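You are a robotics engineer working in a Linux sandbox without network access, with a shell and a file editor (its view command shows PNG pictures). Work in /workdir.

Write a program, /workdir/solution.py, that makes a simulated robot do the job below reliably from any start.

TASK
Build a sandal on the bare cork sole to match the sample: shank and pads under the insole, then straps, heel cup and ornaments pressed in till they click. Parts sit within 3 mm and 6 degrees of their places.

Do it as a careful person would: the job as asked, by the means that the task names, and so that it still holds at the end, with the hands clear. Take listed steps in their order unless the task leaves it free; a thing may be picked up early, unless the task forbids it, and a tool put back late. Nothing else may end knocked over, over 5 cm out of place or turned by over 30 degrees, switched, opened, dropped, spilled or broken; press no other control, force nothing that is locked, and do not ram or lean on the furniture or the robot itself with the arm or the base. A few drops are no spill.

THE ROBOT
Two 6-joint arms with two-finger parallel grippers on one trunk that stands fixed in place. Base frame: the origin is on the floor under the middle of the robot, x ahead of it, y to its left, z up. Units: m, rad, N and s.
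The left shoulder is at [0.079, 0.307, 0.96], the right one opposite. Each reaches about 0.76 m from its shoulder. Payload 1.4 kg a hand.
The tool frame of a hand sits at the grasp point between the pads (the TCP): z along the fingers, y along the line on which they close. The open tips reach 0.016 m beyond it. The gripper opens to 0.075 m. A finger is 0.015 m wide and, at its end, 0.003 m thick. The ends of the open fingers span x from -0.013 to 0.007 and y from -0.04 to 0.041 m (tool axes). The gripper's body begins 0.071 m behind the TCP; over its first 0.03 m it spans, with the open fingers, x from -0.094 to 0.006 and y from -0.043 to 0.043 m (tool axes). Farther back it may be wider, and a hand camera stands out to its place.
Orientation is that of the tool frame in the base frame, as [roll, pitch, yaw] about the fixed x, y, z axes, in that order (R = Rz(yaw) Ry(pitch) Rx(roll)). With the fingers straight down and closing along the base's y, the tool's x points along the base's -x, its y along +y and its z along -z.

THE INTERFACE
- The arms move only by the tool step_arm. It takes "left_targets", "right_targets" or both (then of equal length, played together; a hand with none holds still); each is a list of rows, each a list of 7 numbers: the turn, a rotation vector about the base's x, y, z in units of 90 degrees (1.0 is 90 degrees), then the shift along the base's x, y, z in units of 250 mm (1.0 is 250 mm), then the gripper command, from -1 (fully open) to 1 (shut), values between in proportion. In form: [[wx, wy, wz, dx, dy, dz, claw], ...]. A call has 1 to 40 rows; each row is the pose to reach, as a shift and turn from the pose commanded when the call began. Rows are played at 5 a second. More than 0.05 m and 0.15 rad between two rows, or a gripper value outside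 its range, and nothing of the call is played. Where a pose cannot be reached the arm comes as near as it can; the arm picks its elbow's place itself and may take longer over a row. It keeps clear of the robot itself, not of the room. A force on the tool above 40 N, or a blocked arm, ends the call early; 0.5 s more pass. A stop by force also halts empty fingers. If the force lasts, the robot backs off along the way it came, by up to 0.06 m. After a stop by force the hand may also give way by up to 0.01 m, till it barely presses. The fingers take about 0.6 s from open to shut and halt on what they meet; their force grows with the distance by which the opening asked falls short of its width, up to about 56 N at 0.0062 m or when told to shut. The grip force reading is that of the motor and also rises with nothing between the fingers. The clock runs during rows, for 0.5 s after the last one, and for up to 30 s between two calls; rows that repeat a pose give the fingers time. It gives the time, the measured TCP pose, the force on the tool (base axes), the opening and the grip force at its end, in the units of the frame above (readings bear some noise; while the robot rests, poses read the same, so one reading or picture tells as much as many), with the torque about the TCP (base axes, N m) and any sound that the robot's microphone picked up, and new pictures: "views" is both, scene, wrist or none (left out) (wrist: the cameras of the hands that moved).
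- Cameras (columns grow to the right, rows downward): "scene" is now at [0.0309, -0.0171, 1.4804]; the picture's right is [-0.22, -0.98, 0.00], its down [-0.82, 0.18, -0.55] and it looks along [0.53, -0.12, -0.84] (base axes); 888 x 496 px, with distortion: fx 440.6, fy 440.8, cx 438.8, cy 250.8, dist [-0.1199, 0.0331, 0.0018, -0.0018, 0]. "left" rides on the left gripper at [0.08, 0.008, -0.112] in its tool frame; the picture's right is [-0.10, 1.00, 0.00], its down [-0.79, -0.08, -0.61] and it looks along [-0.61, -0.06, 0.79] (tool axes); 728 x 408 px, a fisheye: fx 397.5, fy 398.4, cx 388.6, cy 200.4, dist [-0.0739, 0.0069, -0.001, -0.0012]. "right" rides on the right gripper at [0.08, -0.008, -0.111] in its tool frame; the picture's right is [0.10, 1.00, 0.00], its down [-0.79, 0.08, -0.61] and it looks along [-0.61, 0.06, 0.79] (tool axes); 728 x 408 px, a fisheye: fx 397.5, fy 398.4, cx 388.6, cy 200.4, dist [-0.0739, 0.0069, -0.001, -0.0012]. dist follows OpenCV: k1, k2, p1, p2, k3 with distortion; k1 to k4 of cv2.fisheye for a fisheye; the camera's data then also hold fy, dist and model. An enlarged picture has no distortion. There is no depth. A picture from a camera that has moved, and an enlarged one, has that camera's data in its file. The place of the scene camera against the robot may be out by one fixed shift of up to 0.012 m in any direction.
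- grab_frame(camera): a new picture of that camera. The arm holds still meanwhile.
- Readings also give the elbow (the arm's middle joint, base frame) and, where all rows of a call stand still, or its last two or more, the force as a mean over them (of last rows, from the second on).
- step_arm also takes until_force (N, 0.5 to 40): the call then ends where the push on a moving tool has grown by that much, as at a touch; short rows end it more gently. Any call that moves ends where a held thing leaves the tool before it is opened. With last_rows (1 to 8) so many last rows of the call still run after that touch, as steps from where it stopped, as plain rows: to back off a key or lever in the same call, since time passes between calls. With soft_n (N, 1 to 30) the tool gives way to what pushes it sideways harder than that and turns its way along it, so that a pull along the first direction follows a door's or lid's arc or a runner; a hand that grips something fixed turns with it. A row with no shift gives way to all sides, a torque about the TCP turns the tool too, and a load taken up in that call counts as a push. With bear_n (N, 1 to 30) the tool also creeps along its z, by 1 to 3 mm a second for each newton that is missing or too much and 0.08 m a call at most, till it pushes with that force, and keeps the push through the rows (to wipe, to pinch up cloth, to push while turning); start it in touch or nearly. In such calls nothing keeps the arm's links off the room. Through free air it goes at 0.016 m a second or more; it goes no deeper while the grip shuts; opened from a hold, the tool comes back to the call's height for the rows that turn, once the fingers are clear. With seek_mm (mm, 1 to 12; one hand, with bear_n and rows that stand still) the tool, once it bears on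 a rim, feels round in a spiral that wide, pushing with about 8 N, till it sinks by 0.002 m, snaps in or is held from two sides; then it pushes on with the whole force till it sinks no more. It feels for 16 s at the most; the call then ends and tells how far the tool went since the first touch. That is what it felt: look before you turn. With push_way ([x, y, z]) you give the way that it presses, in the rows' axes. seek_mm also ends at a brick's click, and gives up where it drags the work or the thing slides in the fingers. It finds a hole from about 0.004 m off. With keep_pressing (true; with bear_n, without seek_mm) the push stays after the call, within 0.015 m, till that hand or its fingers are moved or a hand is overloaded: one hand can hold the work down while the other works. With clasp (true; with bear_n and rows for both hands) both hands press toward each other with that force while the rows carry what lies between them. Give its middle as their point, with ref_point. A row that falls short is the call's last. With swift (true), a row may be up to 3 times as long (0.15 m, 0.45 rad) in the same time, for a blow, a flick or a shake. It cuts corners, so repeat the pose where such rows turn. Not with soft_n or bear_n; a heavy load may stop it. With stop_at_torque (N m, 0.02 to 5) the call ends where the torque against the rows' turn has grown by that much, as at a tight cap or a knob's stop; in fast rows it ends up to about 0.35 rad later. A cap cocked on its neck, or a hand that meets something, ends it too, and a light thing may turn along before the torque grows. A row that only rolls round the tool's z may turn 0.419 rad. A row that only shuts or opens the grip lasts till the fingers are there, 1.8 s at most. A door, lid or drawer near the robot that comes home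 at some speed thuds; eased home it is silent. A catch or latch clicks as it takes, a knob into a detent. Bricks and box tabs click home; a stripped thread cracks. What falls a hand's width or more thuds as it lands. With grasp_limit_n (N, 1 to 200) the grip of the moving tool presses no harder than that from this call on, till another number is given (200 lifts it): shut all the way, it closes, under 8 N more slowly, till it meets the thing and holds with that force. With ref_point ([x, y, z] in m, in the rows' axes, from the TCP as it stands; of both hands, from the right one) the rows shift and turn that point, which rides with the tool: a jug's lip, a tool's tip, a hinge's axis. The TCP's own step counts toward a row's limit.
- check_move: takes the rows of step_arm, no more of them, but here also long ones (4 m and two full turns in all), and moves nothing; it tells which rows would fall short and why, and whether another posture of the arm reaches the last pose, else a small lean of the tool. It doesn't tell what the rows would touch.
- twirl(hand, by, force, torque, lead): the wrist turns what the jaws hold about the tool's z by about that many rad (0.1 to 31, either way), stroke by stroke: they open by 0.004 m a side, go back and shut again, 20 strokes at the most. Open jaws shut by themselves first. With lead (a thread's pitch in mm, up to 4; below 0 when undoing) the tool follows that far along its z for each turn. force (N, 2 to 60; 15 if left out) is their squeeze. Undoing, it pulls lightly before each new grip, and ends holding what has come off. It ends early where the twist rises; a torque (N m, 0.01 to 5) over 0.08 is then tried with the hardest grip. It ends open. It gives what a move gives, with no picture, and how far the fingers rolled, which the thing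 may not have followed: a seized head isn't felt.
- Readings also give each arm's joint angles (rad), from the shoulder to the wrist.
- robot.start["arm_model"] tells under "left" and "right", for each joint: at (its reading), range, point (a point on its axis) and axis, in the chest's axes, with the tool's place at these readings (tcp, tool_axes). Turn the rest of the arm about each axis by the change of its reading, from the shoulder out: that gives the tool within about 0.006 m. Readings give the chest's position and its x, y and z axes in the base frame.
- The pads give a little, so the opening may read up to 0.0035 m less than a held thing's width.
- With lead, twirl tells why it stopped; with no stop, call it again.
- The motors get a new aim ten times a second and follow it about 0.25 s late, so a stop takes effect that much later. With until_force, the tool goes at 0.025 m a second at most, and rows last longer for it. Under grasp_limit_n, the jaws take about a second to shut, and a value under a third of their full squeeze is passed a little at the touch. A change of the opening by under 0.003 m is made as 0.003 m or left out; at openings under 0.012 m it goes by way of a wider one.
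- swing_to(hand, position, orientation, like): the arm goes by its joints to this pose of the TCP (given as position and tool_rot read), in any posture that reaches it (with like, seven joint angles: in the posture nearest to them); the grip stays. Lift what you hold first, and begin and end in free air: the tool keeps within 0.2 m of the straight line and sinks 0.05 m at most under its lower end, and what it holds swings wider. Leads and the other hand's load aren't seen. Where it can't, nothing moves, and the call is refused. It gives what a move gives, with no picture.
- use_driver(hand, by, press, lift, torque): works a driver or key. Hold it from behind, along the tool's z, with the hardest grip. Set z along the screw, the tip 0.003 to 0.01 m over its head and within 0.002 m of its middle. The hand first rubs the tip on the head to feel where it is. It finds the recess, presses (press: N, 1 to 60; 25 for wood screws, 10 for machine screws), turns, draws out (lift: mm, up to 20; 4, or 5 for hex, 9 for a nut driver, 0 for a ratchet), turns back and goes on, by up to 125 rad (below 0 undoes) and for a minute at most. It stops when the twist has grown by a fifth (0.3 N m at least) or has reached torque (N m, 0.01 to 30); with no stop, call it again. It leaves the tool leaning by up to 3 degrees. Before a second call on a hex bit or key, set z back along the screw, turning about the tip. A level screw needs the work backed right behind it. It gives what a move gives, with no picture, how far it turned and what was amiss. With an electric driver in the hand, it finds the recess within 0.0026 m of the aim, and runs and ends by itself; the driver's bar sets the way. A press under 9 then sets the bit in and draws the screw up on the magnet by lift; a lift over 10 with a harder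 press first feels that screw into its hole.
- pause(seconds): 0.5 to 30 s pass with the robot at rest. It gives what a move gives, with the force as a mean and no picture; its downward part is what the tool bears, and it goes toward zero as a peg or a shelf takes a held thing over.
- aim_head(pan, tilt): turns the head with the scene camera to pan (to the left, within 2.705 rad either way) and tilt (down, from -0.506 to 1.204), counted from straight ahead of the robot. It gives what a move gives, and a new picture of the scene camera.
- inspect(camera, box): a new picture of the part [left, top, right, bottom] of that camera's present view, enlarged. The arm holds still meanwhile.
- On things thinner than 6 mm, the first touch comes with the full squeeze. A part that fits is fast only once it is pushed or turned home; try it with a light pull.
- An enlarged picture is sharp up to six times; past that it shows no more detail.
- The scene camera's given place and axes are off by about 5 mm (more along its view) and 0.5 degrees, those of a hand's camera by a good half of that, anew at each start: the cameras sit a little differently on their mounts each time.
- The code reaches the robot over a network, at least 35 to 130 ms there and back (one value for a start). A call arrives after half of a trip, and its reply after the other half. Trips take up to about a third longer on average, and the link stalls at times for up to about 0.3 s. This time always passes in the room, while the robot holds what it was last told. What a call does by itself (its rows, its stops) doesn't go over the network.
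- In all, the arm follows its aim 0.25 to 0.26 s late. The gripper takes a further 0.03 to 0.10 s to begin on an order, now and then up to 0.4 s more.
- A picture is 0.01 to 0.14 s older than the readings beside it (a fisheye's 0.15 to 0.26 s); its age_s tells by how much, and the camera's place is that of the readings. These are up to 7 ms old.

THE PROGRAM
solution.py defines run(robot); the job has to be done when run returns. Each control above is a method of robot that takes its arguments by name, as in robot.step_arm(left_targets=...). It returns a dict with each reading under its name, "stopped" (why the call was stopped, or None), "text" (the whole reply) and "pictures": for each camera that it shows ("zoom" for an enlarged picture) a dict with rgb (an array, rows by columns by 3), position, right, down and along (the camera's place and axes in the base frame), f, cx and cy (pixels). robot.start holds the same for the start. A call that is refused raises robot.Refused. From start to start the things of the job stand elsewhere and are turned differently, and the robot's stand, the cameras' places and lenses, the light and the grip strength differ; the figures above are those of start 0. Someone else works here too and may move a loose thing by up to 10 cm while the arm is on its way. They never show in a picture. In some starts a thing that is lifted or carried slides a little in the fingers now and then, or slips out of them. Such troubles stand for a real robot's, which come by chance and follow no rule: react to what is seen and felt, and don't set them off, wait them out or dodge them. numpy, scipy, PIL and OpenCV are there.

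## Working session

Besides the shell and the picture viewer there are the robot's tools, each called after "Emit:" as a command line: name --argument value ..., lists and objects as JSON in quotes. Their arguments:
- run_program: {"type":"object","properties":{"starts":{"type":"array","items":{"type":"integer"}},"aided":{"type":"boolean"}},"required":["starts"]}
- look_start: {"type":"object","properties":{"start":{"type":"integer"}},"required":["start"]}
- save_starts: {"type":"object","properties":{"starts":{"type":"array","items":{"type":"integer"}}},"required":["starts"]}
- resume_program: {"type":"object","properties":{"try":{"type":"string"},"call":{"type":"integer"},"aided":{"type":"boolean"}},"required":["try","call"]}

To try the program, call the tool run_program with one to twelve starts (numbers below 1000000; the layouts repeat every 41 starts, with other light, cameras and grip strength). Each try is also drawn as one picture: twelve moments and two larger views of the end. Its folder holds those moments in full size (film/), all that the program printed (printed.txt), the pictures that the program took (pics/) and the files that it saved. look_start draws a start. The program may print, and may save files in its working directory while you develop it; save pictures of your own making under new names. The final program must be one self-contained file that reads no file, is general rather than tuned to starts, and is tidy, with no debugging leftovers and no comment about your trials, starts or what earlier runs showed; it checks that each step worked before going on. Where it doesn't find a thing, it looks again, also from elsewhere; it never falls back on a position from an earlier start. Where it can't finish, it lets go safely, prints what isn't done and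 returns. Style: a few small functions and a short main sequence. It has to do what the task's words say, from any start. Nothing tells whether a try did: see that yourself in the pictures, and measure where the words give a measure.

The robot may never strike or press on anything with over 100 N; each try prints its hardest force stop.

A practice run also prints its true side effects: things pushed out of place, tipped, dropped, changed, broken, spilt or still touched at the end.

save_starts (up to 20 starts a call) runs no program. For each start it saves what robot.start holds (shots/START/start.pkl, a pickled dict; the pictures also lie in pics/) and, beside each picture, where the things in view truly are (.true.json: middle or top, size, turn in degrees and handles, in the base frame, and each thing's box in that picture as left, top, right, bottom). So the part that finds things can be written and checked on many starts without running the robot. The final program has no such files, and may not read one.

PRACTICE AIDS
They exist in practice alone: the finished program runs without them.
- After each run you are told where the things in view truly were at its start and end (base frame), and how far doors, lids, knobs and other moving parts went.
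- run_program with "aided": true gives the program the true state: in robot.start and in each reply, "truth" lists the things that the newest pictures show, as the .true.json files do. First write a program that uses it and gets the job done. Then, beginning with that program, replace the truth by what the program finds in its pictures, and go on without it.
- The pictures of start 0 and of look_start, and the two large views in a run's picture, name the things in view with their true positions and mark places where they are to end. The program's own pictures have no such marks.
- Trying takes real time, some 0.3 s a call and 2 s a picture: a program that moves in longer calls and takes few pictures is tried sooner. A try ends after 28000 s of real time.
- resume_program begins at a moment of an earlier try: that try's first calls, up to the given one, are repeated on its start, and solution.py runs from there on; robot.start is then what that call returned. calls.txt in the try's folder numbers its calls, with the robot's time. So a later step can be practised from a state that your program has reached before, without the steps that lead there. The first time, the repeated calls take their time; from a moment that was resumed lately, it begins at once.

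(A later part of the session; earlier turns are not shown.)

```bash
cd /workdir && cat src/30_vision.py src/40_find.py
```

```text
# ---------------------------------------------------------------- seeing

def tone(rgb):
    """Brightness, redness and yellowness, such that light and colour cast only add to them."""
    r, g, b = np.moveaxis(np.log(np.asarray(rgb, np.float32) + 6), -1, 0)
    return np.stack([0.35 * (r + g + b) / 3, 1.3 * (r - g), 0.9 * (g - b)], -1).astype(np.float32)


def sample(image, pixels):
    x, y = np.moveaxis(pixels.astype(np.float32), -1, 0)
    return cv2.remap(image, x, y, cv2.INTER_LINEAR, borderMode=cv2.BORDER_REPLICATE)


def raw_pixels(lens, points):
    """Where points in a camera's frame show in its distorted picture."""
    r = np.linalg.norm(points[:, :2], axis=1, keepdims=True) + 1e-9
    out = np.arctan2(r, points[:, 2:]) if lens["model"] == "fisheye" else r / points[:, 2:]
    return lens["f"] * out * (1 + lens["dist"][0] * out ** 2 + lens["dist"][1] * out ** 4) * points[:, :2] / r + [lens["cx"], lens["cy"]]


class Picture:
    """A picture without distortion and its camera's pose in some frame."""

    def __init__(self, shot, T=None):
        self.T = pose(np.c_[shot["right"], shot["down"], shot["along"]], shot["position"]) if T is None else T
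        self.f, self.centre = shot["f"], np.array([shot["cx"], shot["cy"]]) - 0.5
        self.rgb = np.asarray(shot["rgb"])
        self.size = np.array(self.rgb.shape[1::-1])
        self.blurs = {}

    def placed(self, T):
        other = copy.copy(self)
        other.T = T
        return other

    def scale(self, point):
        """Pixels to a metre at this point."""
        return self.f / ((point - self.T[:3, 3]) @ self.T[:3, 2])

    def tones(self, blur):
        if blur not in self.blurs:
            self.blurs[blur] = tone(cv2.GaussianBlur(self.rgb.astype(np.float32), (0, 0), blur))
        return self.blurs[blur]

    def pixels(self, points):
        local = (points - self.T[:3, 3]) @ self.T[:3, :3]
        return local[..., :2] / np.maximum(local[..., 2:], 1e-3) * self.f + self.centre

    def shows(self, points, margin=0):
        pixels = self.pixels(points)
        return ((pixels > margin) & (pixels < self.size - margin)).all(-1)

    def read(self, pixels, blur):
        return sample(self.tones(blur), pixels)


class Outline:
    """Points on the visible edges of a solid, with the change of tone to be expected across each."""

    def __init__(self, picture, solid, T, others=(), count=400):
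        view = inv(picture.T)
        local = view @ T
        front = ((inv(local)[:3, 3] - solid.anchor) * solid.normal).sum(1) > 0
        a, b = front[solid.sides.T]
        edges = np.flatnonzero((a != b) | (a & solid.sharp))
        ends = picture.pixels(apply(T, solid.ends[edges]))
        along = ends[:, 1] - ends[:, 0]
        run = np.r_[0, np.cumsum(np.minimum(np.linalg.norm(along, axis=1), 1000))]
        at = np.arange(0.5, count) / count * run[-1]
        k = np.searchsorted(run, at) - 1
        edge, part = edges[k], (at - run[k]) / (run[k + 1] - run[k])
        points = solid.ends[edge, 0] + part[:, None] * (solid.ends[edge, 1] - solid.ends[edge, 0])
        depth, pixels = apply(local, points)[:, 2], picture.pixels(apply(T, points))
        normal = unit(along[k])[:, ::-1] * [1, -1]
        rays = (np.r_[pixels - 0.05 * normal, pixels + 0.05 * normal] - picture.centre) / picture.f
        z, face = solid.hit(local, rays)
        own = face >= 0
        material = np.where(own, solid.material[face], TABLE)
        for other, place in others:
            z2, face2 = other.hit(view @ place, rays)
            nearer = z2 < z
            z[nearer], material[nearer], own[nearer] = z2[nearer], other.material[face2[nearer]], False
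        z, own, material, face = (v.reshape(2, -1) for v in (z, own, material, face))
        on = own & ((np.abs(z - depth) < 0.6 * MM) | (face[..., None] == solid.sides[edge]).any(-1))
        smooth = on.all(0) & (material[0] == material[1]) & (solid.normal[face].prod(0).sum(1) > 0.8)
        keep = on.any(0) & (on | (z > depth - 0.6 * MM)).all(0) & ~smooth & picture.shows(apply(T, points), 3) & (depth > 0.02)
        self.edge, self.part, self.points, self.normal = edge[keep], part[keep], points[keep], normal[keep]
        self.pixels, self.material, self.on = pixels[keep], material[:, keep], on[:, keep]
        self.change = TONES[self.material[1]] - TONES[self.material[0]]
        self.plain = np.linalg.norm(self.change, axis=1) < 0.05
        self.change[self.plain] = [0.1, 0, 0]
        self.spacing = run[-1] / count

    def strength(self, step):
        """How well steps of tone, one set for each point, agree with those expected: 0 to 1."""
        shape = (-1,) + (1,) * (step.ndim - 2)
        size = np.linalg.norm(self.change, axis=1).reshape(shape)
        seen = np.einsum("n...k,nk->n...", step, unit(self.change).astype(np.float32))
        seen = np.where(self.plain.reshape(shape), np.abs(step[..., 0]), seen)
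        return np.maximum(seen, 0) / (np.abs(seen) + 0.25 * size + 0.03)

    def measure(self, picture, reach):
        """Offset of the best edge within reach (pixels) along each point's normal, and its strength."""
        blur = 0.8 if reach < 10 else 1.5
        stride = max(0.5, reach / 16)
        s = np.arange(-reach, reach + 0.01, stride)
        line = self.pixels[:, None] + s[:, None] * self.normal[:, None]
        n, t = self.normal[:, None], self.normal[:, None, ::-1] * [1, -1]
        step = sum(picture.read(line + 1.3 * blur * n + k * t, blur) - picture.read(line - 1.3 * blur * n + k * t, blur)
                   for k in (-1.5, 0, 1.5)) / 3
        power = self.strength(step)
        peak = (power[:, 1:-1] >= power[:, :-2]) & (power[:, 1:-1] > power[:, 2:])
        best = np.argmax(peak * power[:, 1:-1] * (1 - 0.35 * (s[1:-1] / reach) ** 2), axis=1)
        rows = np.arange(len(best))
        a, b, c = (power[rows, best + i] for i in range(3))
        offset = s[best + 1] + stride * np.clip(0.5 * (a - c) / np.minimum(a - 2 * b + c, -1e-6), -1, 1)
        return offset, b * peak[rows, best]


def slopes(picture, outline, T):
    """Pixels by which each outline point moves along its normal for a nudge of the pose T."""
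    world = apply(T, outline.points)
    local = (world - picture.T[:3, 3]) @ picture.T[:3, :3]
    n = outline.normal
    g = np.c_[n, -(n * local[:, :2]).sum(1) / local[:, 2]] * (picture.f / local[:, 2:]) @ picture.T[:3, :3].T
    return np.c_[g, np.cross(world - T[:3, 3], g)]


def slide(picture, outline, reach):
    """The shift in the picture, up to reach pixels, at which the outline fits best, and how well."""
    stride = max(1.5, reach / 20)
    s = np.arange(-reach, reach + 0.01, stride)
    grid = np.stack(np.meshgrid(s, s), -1).reshape(-1, 2)
    blur = round(0.7 * stride * 2) / 2
    at, n = outline.pixels[:, None] + grid, 1.5 * blur * outline.normal[:, None]
    power = outline.strength(picture.read(at + n, blur) - picture.read(at - n, blur))
    weight = np.where(outline.plain, 0.3, 1.0)
    score = weight @ power / weight.sum() * (1 - 0.1 * (grid ** 2).sum(1) / reach ** 2)
    return grid[score.argmax()], score.max()


def swung(picture, solid, T, reach, others=()):
    """The pose T, swung about the camera by up to reach metres to where the solid's outline fits best."""
    outline = Outline(picture, solid, T, others, 250)
    if len(outline.points) < 15:
        return T
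    eye, middle = picture.T[:3, 3], apply(T, outline.points).mean(0)
    step = picture.T[:3, :2] @ slide(picture, outline, reach * picture.scale(middle))[0] / picture.scale(middle)
    R = Rotation.align_vectors([middle + step - eye], [middle - eye])[0].as_matrix()
    return pose(R, eye - R @ eye) @ T


def belief(T, pivot, spread):
    """Information on the pose T, from spreads of its shift and turn along and about the axes of a pivot."""
    back, arm = pivot[:3, :3].T, pivot[:3, 3] - T[:3, 3]
    A = np.block([[back, back @ np.cross(np.eye(3), arm).T], [0 * back, back]]) / np.array(spread)[:, None]
    return A.T @ A


class Fit:
    """The pose of a solid that best explains the edges in some pictures, given a guess and its spread."""

    def __init__(self, views, solid, guess, spread, reaches=(16, 8, 4, 3), start=None, count=500):
        self.T = guess if start is None else start
        prior = np.diag(1 / np.square(spread)) if np.ndim(spread) == 1 else spread
        self.quality, self.info, self.seen = 0.0, prior, 0
        for reach in reaches:
            outlines = [(p, Outline(p, solid, self.T, others, count)) for p, others in views]
            outlines = [(p, o) for p, o in outlines if len(o.points)]
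            if sum(len(o.points) for _, o in outlines) < 15:
                self.quality = 0.0
                return
            J = np.concatenate([slopes(p, o, self.T) for p, o in outlines])
            offset, power = np.concatenate([o.measure(p, reach) for p, o in outlines], axis=1)
            plain = np.concatenate([o.plain for _, o in outlines])
            density = np.concatenate([np.full(len(o.points), min(1, o.spacing / 12)) for _, o in outlines])
            trust = np.clip(power / 0.6, 0, 1) ** 2 * np.where(plain, 0.3, 1) * density
            d, pull = np.zeros(6), gap(guess, self.T)
            for scale in reach * np.geomspace(0.6, 0.2, 6):
                w = trust / (1 + ((offset - J @ d) / scale) ** 2) ** 2 / (0.7 * scale) ** 2
                self.info = J.T @ (w[:, None] * J) + prior
                d = np.linalg.solve(self.info, J.T @ (w * offset) + prior @ pull)
            self.T = nudged(self.T, d)
            good = (np.abs(offset - J @ d) < reach / 2) & (power > 0.3)
            self.quality, self.seen = np.average(good, weights=np.where(plain, 0.1, 1)), len(good)


# ---------------------------------------------------------------- finding things on the table

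TABLE_Z, TABLE_SIZE = 0.74, np.array([0.42, 1.2])
TILTS = {"shank": (0,), "toe strap": (0, 90), "wide strap": (0, 90), "instep strap": (0, 90), "heel cup": (0, 90),
         "small stud": (0, 42, 90, 180), "large stud": (0, 30, 90, 180), "buckle": (0, 180)}
SUPPORTS = {"shank": ("block", 0.012), "insole": ("rest", 0.014), "buckle": ("stand", 0.018)}
ROUND = ("heel pad", "small stud", "large stud")
SEARCH_ORDER = (("sole",), ("sample",), ("insole", "buckle", "shank", "heel pad", "forefoot pad"), ("stand",), ("sign",),
                ("heel cup", *ARCHES), ("large stud", "small stud"))
REVERSIBLE = ("shank", "forefoot pad", "buckle", *ARCHES)


def lying(name, tilt, x=0.0, y=0.0, yaw=0.0, level=0.0):
    """Pose of a thing that rests, tilted by so many degrees, with its middle over (x, y)."""
    solid, R = SOLIDS[name], turn(0, np.radians(tilt))
    base = np.r_[(R @ solid.middle)[:2], (solid.points @ R[2]).min()]
    return pose(turn(2, yaw), [x, y, TABLE_Z + level]) @ pose(R, -base)


def middle_of(name, T):
    return apply(T, SOLIDS[name].middle[None])[..., 0, :]


def settled(name, T):
    """The resting pose that is nearest to T."""
    x, y, z = middle_of(name, T)
    tilt = np.degrees(np.arccos(np.clip(T[2, 2], -1, 1)))
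    tilt = min(TILTS.get(name, (0,)), key=lambda t: abs(t - tilt))
    yaw = np.arctan2(T[1, 0], T[0, 0]) if tilt % 180 == 0 else np.arctan2(T[0, 2], -T[1, 2])
    return min((lying(name, tilt, x, y, yaw, level) for level in levels_of(name)), key=lambda P: abs(middle_of(name, P)[2] - z))


def twins_of(name):
    """Turns that leave a part looking the same."""
    count = 24 if name in ROUND else 2 if name in REVERSIBLE else 1
    return pose(turn(2, np.arange(count) * 2 * np.pi / count))


def levels_of(name):
    return (SUPPORTS[name][1], 0.0) if name in SUPPORTS else (0.0,)


def yaws_of(name, tilt, step):
    if name in ROUND and tilt % 180 == 0:
        return np.zeros(1)
    return np.arange(0, np.pi if name in REVERSIBLE and tilt % 180 == 0 else 2 * np.pi, np.radians(step))


def top_view(shots, size=0.0006):
    """One picture, looking straight down, from several that were taken from the same place."""
    first = Picture(shots[0])
    eye, R = first.T[:3, 3], np.array([[0, -1, 0], [-1, 0, 0], [0, 0, -1.0]])
    f, centre = (eye[2] - TABLE_Z) / size, (np.array([0.9, 0.92]) - eye[1::-1]) / size
    rgb = np.zeros((int(0.82 / size), int(1.7 / size), 3), np.uint8)
    back = np.linalg.inv([[f, 0, centre[0] - 0.5], [0, f, centre[1] - 0.5], [0, 0, 1]])
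    for p in map(Picture, shots):
        warp = np.array([[p.f, 0, p.centre[0]], [0, p.f, p.centre[1]], [0, 0, 1]]) @ p.T[:3, :3].T @ R @ back
        cv2.warpPerspective(p.rgb, warp, rgb.shape[1::-1], rgb, cv2.INTER_LINEAR | cv2.WARP_INVERSE_MAP,
                            cv2.BORDER_TRANSPARENT)
    return Picture({"rgb": rgb, "f": f, "cx": centre[0], "cy": centre[1]}, pose(R, eye))


def ground(picture, pixels, height=TABLE_Z):
    """Where the rays of these pixels come down to that height."""
    rays = np.concatenate([(pixels - picture.centre) / picture.f, np.ones(pixels.shape[:-1] + (1,))], -1)
    rays = rays @ picture.T[:3, :3].T
    return picture.T[:3, 3] + rays * (height - picture.T[2, 3]) / np.minimum(rays[..., 2:], -1e-3)


def find_table(view):
    """Near right and far left corner of the table's top."""
    step = 0.004
    grid = np.stack(np.meshgrid(np.arange(0.1, 0.92, step), np.arange(-0.9, 1.0, step), [TABLE_Z], indexing="ij"), -1)[:, :, 0]
    tones = view.read(view.pixels(grid), 1.5)
    central = (np.abs(grid[..., 0] - 0.48) < 0.1) & (np.abs(grid[..., 1]) < 0.4)
    off = np.linalg.norm((tones - np.median(tones[central], axis=0)) * [0.2, 1, 1], axis=-1)
    deep, wide = np.rint(TABLE_SIZE / step).astype(int)
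    weights = np.repeat([-4, 0, 1, 4], [8, 3, deep - 8, 8])[:, None] * np.ones(wide)
    sums = cv2.matchTemplate(np.exp(-(off / 0.06) ** 2).astype(np.float32), weights.astype(np.float32), cv2.TM_CCORR)
    row, column = np.unravel_index(sums.argmax(), sums.shape)
    light = np.median(tones[:, column:column + wide, 0], axis=1)
    near_far = np.clip(row + 11 + deep + np.arange(-4, 12), 0, len(light) - 1)
    shadow = near_far[(light - ndimage.median_filter(light, 7))[near_far].argmin()]
    corner = np.array([grid[shadow, 0, 0] - step - TABLE_SIZE[0], grid[0, column, 1]])
    return np.array([corner, corner + TABLE_SIZE])


class Finder:
    """Finds resting things in one picture by their colours, and checks them by their edges."""

    def __init__(self, picture, table, lean=0.01):
        self.picture, self.others, self.spread = picture, [], [0.01, 0.01, lean / 5, lean, lean, 0.2]
        self.shrink = max(1, round(0.0012 * picture.f / (picture.T[2, 3] - TABLE_Z)))
        tones = picture.tones(0.8)[::self.shrink, ::self.shrink]
        spots = ground(picture, np.indices(tones.shape[1::-1]).T * self.shrink)[..., :2]
        on_table = ((spots > table[0]) & (spots < table[1])).all(-1)
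        self.open = ((spots > table[0]) & (spots < table[1] + [0.07, 0.02])).all(-1).astype(np.float32)
        self.tones = tones - np.median(tones[on_table], axis=0)
        self.on_table, self.matches = on_table, {}

    def match(self, material):
        """How much each pixel is like this material: 1 if alike, 0 if no more so than the table."""
        if material not in self.matches:
            weights = np.array([0.6 if material in (BLACK, CARD) else 0.25, 1, 1], np.float32)
            apart = np.linalg.norm(TONES[material] * weights)
            off = np.linalg.norm((self.tones - TONES[material]) * weights, axis=-1)
            self.matches[material] = np.clip(1.3 * (1 - off / apart), 0, 1)
        return self.matches[material] * self.open

    def pattern(self, solid, T, cells=26):
        """Pixels of a grid over the solid and the material that each shows."""
        pixels = self.picture.pixels(apply(T, solid.points))
        pitch = np.ptp(pixels, axis=0).prod() ** 0.5 / cells
        grid = np.stack(np.meshgrid(*map(np.arange, pixels.min(0) - 3 * pitch, pixels.max(0) + 3 * pitch, [pitch] * 2)), -1)
        rays = (grid.reshape(-1, 2) - self.picture.centre) / self.picture.f
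        face = solid.hit(inv(self.picture.T) @ T, rays)[1].reshape(grid.shape[:2])
        ring = ndimage.binary_dilation(face >= 0, iterations=3) & ~ndimage.binary_dilation(face >= 0)
        return grid[face >= 0] / self.shrink, solid.material[face[face >= 0]], grid[ring] / self.shrink

    def guesses(self, name, solid, spots=5):
        """Likely poses of a thing, by colour alone, each with its score."""
        centre = ground(self.picture, np.argwhere(self.on_table).mean(0)[::-1] * self.shrink)
        shares = np.bincount(self.pattern(solid, lying(name, 0, *centre[:2]))[1])
        radius = solid.radius * self.picture.f / (self.picture.T[2, 3] - TABLE_Z) / self.shrink
        maps = {m: cv2.GaussianBlur(self.match(m), (0, 0), radius / 25) for m in np.unique(solid.material)}
        own = np.max([maps[m] for m in np.flatnonzero(shares > 0.15 * shares.sum())], axis=0)
        heat = cv2.GaussianBlur(own * self.on_table, (0, 0), radius / 2.5)
        peaks = np.argwhere((heat == ndimage.maximum_filter(heat, int(radius) + 1)) & (heat > 0.03))
        steps = np.linspace(-0.6, 0.6, 17) * radius
        shifts = np.stack(np.meshgrid(steps, steps), -1).reshape(-1, 1, 2)
        found = []
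        for peak in sorted(peaks, key=lambda p: -heat[tuple(p)])[:spots]:
            for tilt in (0,) if name in CARRIERS else TILTS.get(name, (0,)):
                height = middle_of(name, lying(name, tilt, level=levels_of(name)[0]))[2]
                spot = ground(self.picture, peak[::-1] * self.shrink, height)
                for yaw in yaws_of(name, tilt, 12):
                    inside, materials, ring = self.pattern(solid, lying(name, tilt, *spot[:2], yaw, levels_of(name)[0]))
                    score = sum(sample(maps[m], inside[materials == m] + shifts).sum(1) for m in np.unique(materials))
                    score = (score - 0.7 * sample(own, ring + shifts).sum(1)) / len(inside)
                    x, y, _ = ground(self.picture, (peak[::-1] + shifts[score.argmax(), 0]) * self.shrink, height)
                    found.append((score.max(), tilt, x, y, yaw))
        return sorted(found, reverse=True)

    def check(self, solid, guess):
        return Fit([(self.picture, self.others)], solid, guess, self.spread, (12, 8, 5, 3), count=250)

    def find(self, name, solid, last):
        """A score from 0 to 1 and the best pose for a thing, which may still be where it was last."""
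        if last is not None and (fit := self.check(solid, last)).quality > 0.65:
            return fit.quality, fit.T
        best = (0.0, None)
        for score, tilt, x, y, yaw in self.guesses(name, solid)[:5]:
            fit = self.check(solid, lying(name, tilt, x, y, yaw, levels_of(name)[0]))
            best = max(best, (fit.quality * min(1, score / 0.5), fit.T), key=lambda b: b[0])
        return best

    def search(self, solids, last):
        """Poses of those things that the picture shows, the large and the plainest first."""
        poses = {}
        for group in SEARCH_ORDER:
            found = {name: self.find(name, solids[name], last.get(name)) for name in group if name in solids}
            while found and max(score for score, _ in found.values()) > 0.35:
                name = max(found, key=lambda n: found[n][0])
                poses[name] = found.pop(name)[1]
                self.explain(solids[name], poses[name])
                for other, (_, T) in found.items():
                    if T is not None and np.linalg.norm(middle_of(other, T) - middle_of(name, poses[name])) < 0.05:
                        found[other] = self.find(other, solids[other], None)
        return poses

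    def explain(self, solid, T):
        """Leaves the pixels of a thing that was found out of further searches."""
        self.others.append((solid, T))
        pixels = np.rint(self.picture.pixels(apply(T, solid.skin[0])) / self.shrink).astype(int)
        pixels = pixels[((pixels >= 0) & (pixels < self.open.shape[::-1])).all(1)]
        covered = np.zeros(self.open.shape, np.uint8)
        covered[pixels[:, 1], pixels[:, 0]] = 1
        self.open[cv2.dilate(covered, np.ones((4, 4), np.uint8)) > 0] = 0
```

```bash
cd /workdir && cat src/50_arm.py src/60_plan.py
```

```text
# ---------------------------------------------------------------- the arms

UPPER_ARM, FOREARM, FOREARM_BEND, WRIST = 0.264, np.hypot(0.245, 0.06), np.arctan2(0.06, 0.245), 0.074
WRIST_TO_TCP = np.array([0.044, 0, 0.1663])
JOINT_LIMITS = np.array([[-1.7, -1.536, 0.035, -1.536, -1.536, -2.059], [1.7, 2.059, 3.054, 1.536, 1.536, 2.059]])
LAGS = np.outer([-1, 1], [5, 15, 10, 8, 8, 6]) * 1e-3
STIFFNESS = np.array([80, 80, 80, 10, 10, 10.0])
TUCKED = np.array([0, -0.55, 2.0, 1.5, 0, 0])
OPEN = 75


class Trouble(Exception):
    """A step did not go as planned."""


class Arm:
    """Joints: base yaw, shoulder, elbow, wrist pitch, wrist yaw and roll."""

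    def __init__(self, side):
        self.side, self.outward = side, 1 if side == "left" else -1
        self.base = np.array([0.06, 0.3 * self.outward, 0.96])

    def chain(self, joints):
        """The tool's pose, and a point on each joint's axis, and those axes."""
        yaw, shoulder, elbow, pitch, swing, roll = np.moveaxis(joints, -1, 0)
        heading, slope = turn(2, yaw), shoulder + elbow - np.pi / 2
        rises = np.stack([0 * yaw, np.pi / 2 - shoulder, FOREARM_BEND - slope, -slope - pitch], -1)[..., None]
        links = (np.cos(rises) * heading[..., None, :, 0] + np.sin(rises) * UP) * [[0.02], [UPPER_ARM], [FOREARM], [WRIST]]
        points = self.base + np.concatenate([0 * links[..., :1, :], links, 0 * links[..., :1, :]], -2).cumsum(-2)
        pitched = heading @ turn(1, slope + pitch)
        R = pitched @ turn(2, swing) @ turn(0, roll) @ turn(1, np.pi / 2)
        axes = np.stack([heading[..., 2], *[heading[..., 1]] * 3, pitched[..., 2], R[..., 2]], -2)
        return pose(R, points[..., 5, :] + R @ WRIST_TO_TCP), points, axes

    def forward(self, joints):
        return self.chain(joints)[0]

    def jacobian(self, joints, point):
        _, points, axes = self.chain(joints)
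        return np.c_[np.cross(axes, point - points), axes].T

    def inverse(self, T):
        """Joints for a pose of the tool, and by how much they keep within their limits."""
        R = T[..., :3, :3]
        x, y, z = np.moveaxis(T[..., :3, 3] - R @ WRIST_TO_TCP - self.base, -1, 0)
        yaw = np.arctan2(y, x)
        M = turn(2, -yaw) @ R @ turn(1, -np.pi / 2)
        down = np.arctan2(-M[..., 2, 0], M[..., 0, 0])
        r, z = np.hypot(x, y) - 0.02 - WRIST * np.cos(down), z + WRIST * np.sin(down)
        d = np.hypot(r, z)
        shoulder = np.arctan2(r, z) - np.arccos(np.clip((UPPER_ARM ** 2 + d ** 2 - FOREARM ** 2) / (2 * UPPER_ARM * d), -1, 1))
        slope = FOREARM_BEND - np.arctan2(z - UPPER_ARM * np.cos(shoulder), r - UPPER_ARM * np.sin(shoulder))
        joints = np.stack([yaw, shoulder, slope - shoulder + np.pi / 2, down - slope,
                           np.arcsin(np.clip(M[..., 1, 0], -1, 1)), np.arctan2(-M[..., 1, 2], M[..., 1, 1])], -1)
        room = np.minimum(joints - JOINT_LIMITS[0], JOINT_LIMITS[1] - joints).min(-1)
        return joints, np.minimum(room, 8 * (UPPER_ARM + FOREARM - d))


class Rig:
    """The robot's controls, with the latest readings kept."""

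    def __init__(self, robot):
        self.robot, self.readings, self.snaps = robot, dict(robot.start), 0

    def __call__(self, control, **arguments):
        reply = getattr(self.robot, control)(**arguments)
        self.readings.update(reply)
        self.snaps += "snap" in reply.get("heard", "")
        return reply


class Hand(Arm):
    """Moves one arm. Its joints truly stand at their readings plus offsets, which its camera finds."""

    def __init__(self, rig, side):
        super().__init__(side)
        self.rig, self.offsets, self.opening = rig, np.zeros(6), OPEN
        self.aim, self.lags = self.joints, LAGS
        self.held = self.grasp = self.seen = self.range = None
        self.lens = rig.readings["pictures"][side]
        self.mount = inv(self.read_pose) @ Picture(self.lens).T

    def reading(self, name):
        return self.rig.readings[f"{self.side}_{name}"]

    @property
    def width(self):
        return self.reading("width") / MM

    @property
    def read_pose(self):
        return pose(Rotation.from_euler("xyz", self.reading("tool_rot")).as_matrix(), self.reading("position"))

    @property
    def joints(self):
        yaw, shoulder, _, elbow, pitch, swing, roll = self.reading("joint angles")
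        rough = np.array([-yaw * self.outward, shoulder, elbow, pitch, (swing - np.pi / 2) * self.outward, -roll * self.outward])
        T, weights = self.forward(rough), np.repeat([7, 0.7], 3)
        A = self.jacobian(rough, T[:3, 3]) * weights[:, None]
        return rough + self.offsets + np.linalg.solve(A.T @ A + np.eye(6), A.T @ (weights * gap(self.read_pose, T)))

    @property
    def tool(self):
        return self.forward(self.joints)

    @property
    def hold(self):
        """The held part's pose in the tool frame: as it was seen, but at the range from the camera that was felt."""
        ray = middle_of(self.held, self.seen) - self.mount[:3, 3]
        return shift(unit(ray) * self.range - ray) @ self.seen if self.range else self.seen

    def synchronise(self):
        """Makes the commanded pose a known one."""
        T = self.read_pose
        self.rig("swing_to", hand=self.side, position=T[:3, 3].tolist(), orientation=list(self.reading("tool_rot")))
        self.aim = self.inverse(T)[0]

    def play(self, path, **options):
        """Commands these joint positions, one a row; tells whether the call ran to its end."""
        for first in range(0, len(path), 20):
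            aims = np.clip(np.array(path[first:first + 20]) - self.offsets, *JOINT_LIMITS)
            start, claw = self.forward(self.aim), 1 - 2 * self.opening / OPEN
            steps = [gap(T, start) for T in self.forward(aims)]
            rows = [np.r_[d[3:] / (np.pi / 2), d[:3] / 0.25, claw].tolist() for d in steps]
            if self.rig("step_arm", **{f"{self.side}_targets": rows}, **options)["stopped"]:
                self.aim = self.joints - self.offsets
                return False
            self.aim = aims[-1]
        return True

    def rows_to(self, corners, pace):
        """Joint positions along straight lines from the present aim through these, at most pace metres apart."""
        path = [self.aim + self.offsets]
        for corner in corners:
            line = np.linspace(path[-1], corner, 21)
            steps = np.array([gap(a, b) for a, b in itertools.pairwise(self.forward(line))])
            size = np.maximum(np.linalg.norm(steps[:, :3], axis=1), np.linalg.norm(steps[:, 3:], axis=1) * 0.32).max()
            path += list(np.linspace(path[-1], corner, int(20 * size / pace) + 2)[1:])
        return path[1:]

    def go(self, *corners, pace=0.04, free=True):
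        """Moves through these joint positions, aiming past the last for a moment by as much as the joints trail."""
        sense = np.clip((corners[-1] - (corners[-2] if len(corners) > 1 else self.joints)) / 0.001, -1, 1)
        shares = (1 + np.outer([-1, 1], sense)) / 2
        path = self.rows_to([*corners[:-1], corners[-1] + (shares * self.lags).sum(0)], pace)
        if not self.play(path + path[-1:] * 2 + [corners[-1] + self.lags.mean(0)]):
            raise Trouble("the arm was stopped")
        short = (corners[-1] - self.joints) * np.abs(sense) * free
        self.lags = np.clip(self.lags + (0.3 + 0.4 * shares) * short, LAGS - 0.014, LAGS + 0.014)

    def reach(self, *tools, free=True):
        """Moves the tool through these poses nearby."""
        self.go(*self.inverse(np.array(tools))[0], pace=0.01 if free else 0.004, free=free)

    def grip(self, opening, **options):
        self.opening = opening
        return self.play([self.aim + self.offsets] * 2, **options)

    def push(self, tool, point, force, rows=2):
        """Aims so far past a pose of the tool that it bears with this force on a point."""
        joints = self.inverse(tool)[0]
        aim = joints + self.lags.mean(0) + np.array(force) @ self.jacobian(joints, point)[:3] / STIFFNESS
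        self.play(list(np.linspace(self.aim + self.offsets, aim, rows + 1)[1:]) + [aim] * 2)

    def look(self, points):
        """An enlarged picture that takes in these points, as far as they lie in the clear part of the view."""
        eye = self.tool @ self.mount
        pixels = np.clip(raw_pixels(self.lens, apply(inv(eye), points)), (120, 15), (660, 300))
        low, high = pixels.min(0) - 14, pixels.max(0) + 14
        side = np.clip((high - low).max(), 130, 400)
        corner = np.clip((low + high - side) / 2, 0, np.array(self.lens["rgb"].shape[1::-1]) - side)
        shot = self.rig("inspect", camera=self.side, box=np.r_[corner, corner + side].astype(int).tolist())["pictures"]["zoom"]
        return Picture(shot, eye)


# ---------------------------------------------------------------- planning

LEANS = range(-50, 51, 10)


@functools.lru_cache(maxsize=80)
def hand_balls(opening):
    """Balls (x, y, z, radius) that stand for the gripper, in the tool frame."""
    depths = np.r_[16:-24:-4, -24:-63:-9.5]
    front, back, inner, outer = (np.interp(-depths, -np.array(FINGER_RINGS)[:, 0], v) for v in np.array(FINGER_RINGS).T[1:])
    edges = [(front, outer), (back, np.minimum(outer, inner + 3)), ((front + back) / 2, outer / 2 + 1)]
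    balls = [np.c_[x, side * (opening / 2 + y), depths, (16 - depths) / 20] for x, y in edges for side in (-1, 1)]
    balls.append(np.c_[tips(opening) / MM, np.zeros(4)])
    balls.append([(-92, side * (opening / 2 + y), -54, 2) for side in (-1, 1) for y in (4, 16, 28)])
    balls.append([(x, y, -75, 12) for x in (-88, -44, 0) for y in np.linspace(-1, 1, 5) * max(35, opening / 2 + 15)])
    balls.append([(85, 0, -115, 23), (45, 0, -115, 24), (-44, 0, -115, 38), (-44, 0, -155, 38)])
    return np.concatenate(balls) * MM


class Room:
    """Distances to the things on the table, to the wall, to the furniture beside the table and to the robot's plate."""
    CELL, LAYERS = 0.002, 80

    def __init__(self, table, things):
        self.table, self.corner = table, np.r_[table[0] - 0.04, TABLE_Z]
        heights = np.zeros(((TABLE_SIZE + 0.08) / self.CELL).astype(int))
        for solid, T in things:
            points = (apply(T, solid.skin[0]) - self.corner) / self.CELL
            cells = np.clip(np.rint(points[:, :2]).astype(int), 0, np.array(heights.shape) - 1)
            np.maximum.at(heights, tuple(cells.T), points[:, 2] - 1)
        layers = [np.full(heights.shape, 0.06, np.float32)]
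        for k in range(self.LAYERS):
            across = (cv2.distanceTransform((heights <= k).astype(np.uint8), cv2.DIST_L2, 3) - 0.5) * self.CELL
            layers.append(np.minimum(across, layers[-1] + 0.8 * self.CELL))
        self.field = np.stack(layers[1:], -1)

    def distance(self, points):
        x, y, z = np.moveaxis(points, -1, 0)
        cells = np.clip(np.rint((points - self.corner) / self.CELL).astype(int), 0, np.array(self.field.shape) - 1)
        things = self.field[tuple(np.moveaxis(cells, -1, 0))] + np.maximum(z - TABLE_Z - self.LAYERS * self.CELL, 0)
        inside = np.minimum(y - self.table[0, 1], self.table[1, 1] - y)
        beside = np.minimum(np.max([inside + 0.06, z - 0.975, 0.13 - x], 0), np.max([inside + 0.12, z - 1.25, 0.23 - x], 0))
        plate = np.hypot(np.maximum(x - 0.16, 0), np.maximum(np.abs(z - 0.84) - 0.045, 0)) - 0.002
        return np.min([things, beside, self.table[1, 0] - x, plate], 0)

    def clearance(self, arm, joints, balls):
        """Least distance of an arm from everything, and its least height over the table."""
        T, points, axes = arm.chain(joints)
        links = np.stack([points[:, 2], points[:, 2:4].mean(1), points[:, 3], points[:, 4] + 0.04 * axes[:, 4],
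                          points[:, 4] - 0.04 * axes[:, 4]], 1)
        centres = np.concatenate([apply(T, balls[:, :3]), links], 1).astype(np.float32)
        radii = np.r_[balls[:, 3], 0.055, 0.05, 0.05, 0.04, 0.04]
        return (self.distance(centres) - radii).min(1), (centres[..., 2] - radii).min(1) - TABLE_Z


class Grasp:
    """A way to hold a part: the tool's pose in the part's frame, and the width between the fingers (mm)."""

    def __init__(self, name, flip, centre, axis, lean, ahead=-UP, spare=5, floor=None, wall=False, cost=0.0, final=True):
        self.cost, self.final, self.width = cost, final, np.inf
        for _ in range(4 if wall else 1):
            y = unit(np.array(axis, float))
            z = Rotation.from_rotvec(y * np.radians(lean)).apply(unit(ahead - y * (y @ ahead)))
            R = np.c_[np.cross(y, z) * flip, y * flip, z]
            self.T = pose(R, (np.array(centre) - 13 * z) * MM)
            if floor is not None:
                self.T[2, 3] += floor * MM - apply(self.T, tips(0))[:, 2].min()
            held = self.between(name, 20 if wall else 80)
            if len(held) < 12:
                return
            if wall:
                normal = R @ np.linalg.svd(held - held.mean(0), full_matrices=False)[2][2]
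                axis = normal * np.sign(normal @ y)
        low, high = held[:, 1].min(), held[:, 1].max()
        self.T, self.away = self.T @ shift(0, (low + high) / 2 * MM, 0), unit(-z - 2 * ahead) @ R
        if held[:, 2].min() > -50 and (high - low < 8.5 or not wall):
            self.width, self.opening = high - low, round(min(OPEN, high - low + 2 * spare))

    def between(self, name, reach):
        """Points of the part (mm, tool frame) that lie in the fingers' way."""
        x, y, z = points = apply(inv(self.T), SOLIDS[name].skin[0]).T / MM
        rings = np.array(FINGER_RINGS)
        back, outer = (np.interp(-z, -rings[:, 0], rings[:, k]) for k in (2, 4))
        return points.T[(z < 17) & (x < 7.5) & (x > np.minimum(back, -7.5)) & (np.abs(y) < reach / 2 + outer)]


def strap_grasps(name):
    """From above by the edges; by the wall while it lies on an edge; and by a leg, aslant, to stand it up."""
    (line, normals), edge = arch_of(name), SLOTS[name][3] / 2 + 3
    yield from (dict(centre=(0, 0, line[:, 1].max() - 5), axis=(0, 1, 0), lean=lean, spare=4) for lean in LEANS)
    legs = [(0, z, slant) for z in (11, 13, 17, 24, 32) for slant in (43, 47, 51, 53) if z < 0.5 * line[:, 1].max()]
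    walls = [(i, line[i, 1], slant) for i in np.linspace(1, len(line) // 2, 5).astype(int) for slant in (-30, -15, 0, 15, 30)]
    for (i, z, slant), side in itertools.product(legs + walls, (1, -1)):
        yield dict(centre=(line[i, 0], side * (edge - (edge / 2 - 3 if slant > 30 else 9)), z), lean=side * slant, wall=True,
                   axis=(normals[i, 0], 0, normals[i, 1]), ahead=np.array([0, -side, 0]), spare=6, final=False)


def cup_grasps():
    """Across both sides, or by the rim."""
    for lean in (*LEANS, -45, -60, -75, -90, -105, -120):
        yield dict(centre=(0, 35, 24), axis=(1, 0, 0), lean=lean, final=lean > -55)
    wall = curve(mirrored(CUP_WALL), 29)
    for i, lean in itertools.product((2, 5, 8, 11, 14, 17, 20, 23, 26), range(-75, 76, 15)):
        yield dict(centre=wall[i] - 8 * UP, axis=(*normals_of(wall)[i], 0), lean=lean, spare=4, wall=True, cost=2,
                   final=7 < i < 21)


def plain_grasps(name):
    """Square to the part's sides; or askew, where there is no other way to reach it."""
    centre, floor, axes = {
        "shank": ((0, 0, 0), 1.5, (0,)), "heel pad": ((0, 0, 0), 3.3, (0,)), "forefoot pad": ((0, 0, 0), 3.3, (90, 0, 35, -35)),
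        "insole": ((-2, -18, 0), -3.5, (1.7,)), "buckle": ((0, 0, 0), 3, (90, 0, 65, -65))}.get(name, ((0, 0, 0), 5.7, (0,)))
    for (rank, yaw), lean in itertools.product(enumerate(axes), range(0, 51, 5) if name in ROUND else LEANS):
        yield dict(centre=centre, axis=turn(2, np.radians(yaw))[:, 0], lean=lean, floor=floor, cost=1.5 * rank, final=rank < 2)
    if name == "shank":
        for y, slope, lean in itertools.product((-27, 27), (-30, -20, -10, 10, 20, 30), (-25, 0, 25)):
            yield dict(centre=(0, y, 0), axis=turn(1, np.radians(slope))[:, 0], lean=lean, cost=abs(slope) / 10, final=False)
    elif name == "insole":
        yield from (dict(centre=centre, axis=(1, 0.03, 0), lean=lean, floor=0.8, cost=2 + abs(lean) / 5) for lean in range(-20, 21, 5))
        for slope, lean in itertools.product((-12, -6, 6, 12), (-20, 0, 20)):
            yield dict(centre=(-2, -18, -abs(slope) / 2), axis=(1, 0.03, np.radians(slope)), lean=lean, cost=3, final=False)
    elif name in CARRIERS and name in ROUND:
        yield from (dict(centre=(0, 0, 8), axis=(1, 0, 0), lean=lean, cost=0.5, final=False) for lean in range(-180, 180, 15))


@functools.cache
def grasps_of(name):
    ways = strap_grasps(name) if name in ARCHES else cup_grasps() if name == "heel cup" else plain_grasps(name)
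    grasps = [Grasp(name, flip, **way) for way in ways for flip in (1, -1)]
    return [grasp for grasp in grasps if grasp.width < OPEN - 4]


def posture_costs(arm, room, tools, opening):
    """Cost of bringing the tool to each of these poses; infinite where that cannot be done."""
    costs, can = np.full(len(tools), np.inf), np.flatnonzero(tools[:, 2, 2] < -0.5)
    joints, play = arm.inverse(tools[can])
    can, joints, play = (v[play > 0.06] for v in (can, joints, play))
    play = np.min([play, arm.inverse(tools[can] @ shift(0, 0, -0.04))[1], arm.inverse(shift(0, 0, 0.02) @ tools[can])[1]], 0)
    can, joints, play = (v[play > 0.04] for v in (can, joints, play))
    if len(can):
        free, height = room.clearance(arm, joints, hand_balls(opening))
        cost = 4 * (1 + tools[can, 2, 2]) + 0.08 / play + 0.006 / np.maximum(free, 1e-4) + 0.001 / np.maximum(height, 1e-4)
        costs[can] = np.where((free > 0.001) & (height > 0.0005), cost, np.inf)
    return costs


def drop_of(grip, opening):
    """How far the shank has to fall to the table from fingers that reach under it."""
    return max(0, 0.002 - apply(grip, tips(opening))[:, 2].min())


def grasp_costs(arms, room, name, poses, dropped=False):
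    """Costs by arm, grasp and pose of the part."""
    lifts = [shift(0, 0, drop_of(g.T, g.opening) if dropped and name == "shank" else 0) for g in grasps_of(name)]
    return np.array([[g.cost + posture_costs(arm, room, lift @ poses @ g.T, g.opening) for g, lift in zip(grasps_of(name), lifts)]
                     for arm in arms])


def free_places(name, room):
    """Resting poses on free spots of the table, for a part to be put down and taken anew."""
    (x0, y0), (x1, y1) = room.table
    spots = np.array([(x, y, TABLE_Z) for x in np.arange(max(x0 + 0.06, 0.26), min(x1 - 0.07, 0.58), 0.01)
                      for y in np.arange(max(y0 + 0.12, -0.5), min(y1 - 0.12, 0.5), 0.01)])
    free = room.distance(spots) - SOLIDS[name].radius
    merit, chosen = np.where(free > 0.008, np.minimum(free, 0.04), 0), []
    while merit.max() > 0 and len(chosen) < 36:
        chosen.append(spots[merit.argmax()])
        merit[np.linalg.norm(spots - chosen[-1], axis=1) < 0.055] = 0
    tilts = (6, 90) if name in ARCHES else (0, 90) if name == "heel cup" else (0,)
    return np.array([lying(name, tilt, x, y, yaw) for x, y, _ in chosen for tilt in tilts for yaw in yaws_of(name, tilt, 20)])


class Plan:
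    """What the rest of a part's way to its seat costs, by arm and grasp, directly or by way of stops on the table."""

    def __init__(self, arms, name, seat_pose, room):
        self.arms, self.name, self.room, self.twins = arms, name, room, twins_of(name)
        self.seats = shift(0, 0, 0.005 if name in ARCHES or name in CARRIERS or name == "heel cup" else 0.012) @ seat_pose @ self.twins
        self.ahead = 2 * grasp_costs(arms, room, name, self.seats).min(2)
        self.ahead[:, [not grasp.final for grasp in grasps_of(name)]] = np.inf

    def stops(self):
        """Poses in which the part can be put down, and the cost from each onward."""
        places, twins = free_places(self.name, self.room), self.twins[::max(1, len(self.twins) // 12)]
        poses = (places[:, None] @ twins).reshape(-1, 4, 4)
        costs = grasp_costs(self.arms, self.room, self.name, poses, dropped=True)
        for _ in range(3):
            onward = 6 + np.repeat((costs + self.ahead[..., None]).min((0, 1)).reshape(-1, len(twins)).min(1), len(twins))
            self.ahead = np.minimum(self.ahead, (costs + onward).min(2))
        return poses, onward

    def choose(self, T, room, habit):
        """The best arm and grasp for the part at T, and the tool's pose for that. Habit favours the present posture."""
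        grasps = grasps_of(self.name)
        tools = T @ self.twins @ np.array([grasp.T for grasp in grasps])[:, None]
        away = np.array([np.minimum(np.abs(arm.inverse(tools)[0] - arm.joints).max(-1), 0.6) for arm in self.arms])
        costs = grasp_costs(self.arms, room, self.name, settled(self.name, T) @ self.twins)
        if (costs + self.ahead[..., None]).min() > 10.5:
            self.stops
        costs += self.ahead[..., None] + habit * away
        if np.isinf(costs.min()):
            raise Trouble(f"no hand can get at the {self.name}")
        a, g, k = np.unravel_index(costs.argmin(), costs.shape)
        return self.arms[a], grasps[g], tools[g, k]

    def goal(self, arm, grip, opening, final):
        """Where to take the part, given the tool's pose in its frame, and whether that is the seat."""
        direct = 2 * posture_costs(arm, self.room, self.seats @ grip, opening) + (0 if final else np.inf)
        if direct.min() > 9:
            poses, onward = self.stops
            poses = shift(0, 0, drop_of(grip, opening)) @ poses if self.name == "shank" else poses
            away = np.abs(arm.inverse(poses @ grip)[0] - arm.joints).max(-1)
            costs = posture_costs(arm, self.room, poses @ grip, opening) + onward + 0.3 * away
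            if costs.min() < direct.min():
                return poses[costs.argmin()], False
        if np.isinf(direct.min()):
            raise Trouble(f"there is no place for the {self.name}")
        return self.seats[direct.argmin()], True


def route(hand, goal, room, load=None):
    """Corners of a short, clear way to these joint positions. A load (points in the tool frame) stays over the table."""
    def lifts(joints):
        raised = [hand.inverse(shift(0, 0, h) @ hand.forward(joints)) for h in (0.03, 0.06, 0.1, 0.15)]
        return [joints] + [u for u, play in raised if play > 0.04]

    def drawn_in(joints, part):
        return joints + part * (TUCKED - joints) * [0, 1, 1, 1, 1, 0]

    start, best = hand.joints, (np.inf, None)
    balls = hand_balls(round(max(hand.width, hand.opening)))
    balls = balls if load is None else np.r_[balls, np.c_[load, np.zeros(len(load))]]
    for a, b, part in itertools.product(lifts(start), lifts(goal), (0, 0.25, 0.55, 1)):
        corners = np.array([start, a, drawn_in(a, part), drawn_in(b, part), b, goal])
        run = np.r_[0, np.cumsum(np.abs(np.diff(corners, axis=0)) @ [0.4, 0.4, 0.3, 0.2, 0.2, 0.08])]
        if run[-1] < best[0]:
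            at = np.linspace(0, run[-1], int(run[-1] / 0.015) + 2)
            path = np.stack([np.interp(at, run, joint) for joint in corners.T], 1)
            free = np.min(room.clearance(hand, path, balls), 0)
            cost = run[-1] + (np.maximum(0.025 - free, 0) ** 2).sum() * 1500 + 10 * (free < min(0.002, free[0], free[-1]) - 0.001).sum()
            if load is not None:
                cost += 2 * np.maximum(room.table[0] + 0.04 - hand.forward(path)[:, :2, 3], 0).sum()
            best = min(best, (cost, [c for c, step in zip(corners[1:], np.diff(run)) if step > 1e-6] or [goal]), key=lambda b: b[0])
    if best[0] > 20:
        raise Trouble("there is no clear way")
    return best[1]


def viewpoints(hand, room, point, near, far, height):
    """Joint positions, at least so high over the table, at which the hand's camera sees this point above the fingers."""
    middle, spread = np.array([0, 0.4, 1.5, 0.7, 0, 0]), np.array([1.4, 0.8, 1.0, 0.75, 0.6, 1.8])
    joints = middle + spread * np.random.default_rng(0).uniform(-1, 1, (120000, 6))
    local = apply(inv(hand.forward(joints) @ hand.mount), np.array([point]))[:, 0]
    distance = np.linalg.norm(local, axis=1)
    joints = joints[(unit(local) @ unit(np.array([0, -0.17, 1])) > 0.993) & (distance > near) & (distance < far)]
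    free, above = room.clearance(hand, joints, hand_balls(OPEN))
    tools = hand.forward(joints)
    return joints[(free > 0.04) & (above > height) & (tools[:, 2, 2] < -0.6) & ((tools @ hand.mount)[:, 2, 2] < -0.6)]
```

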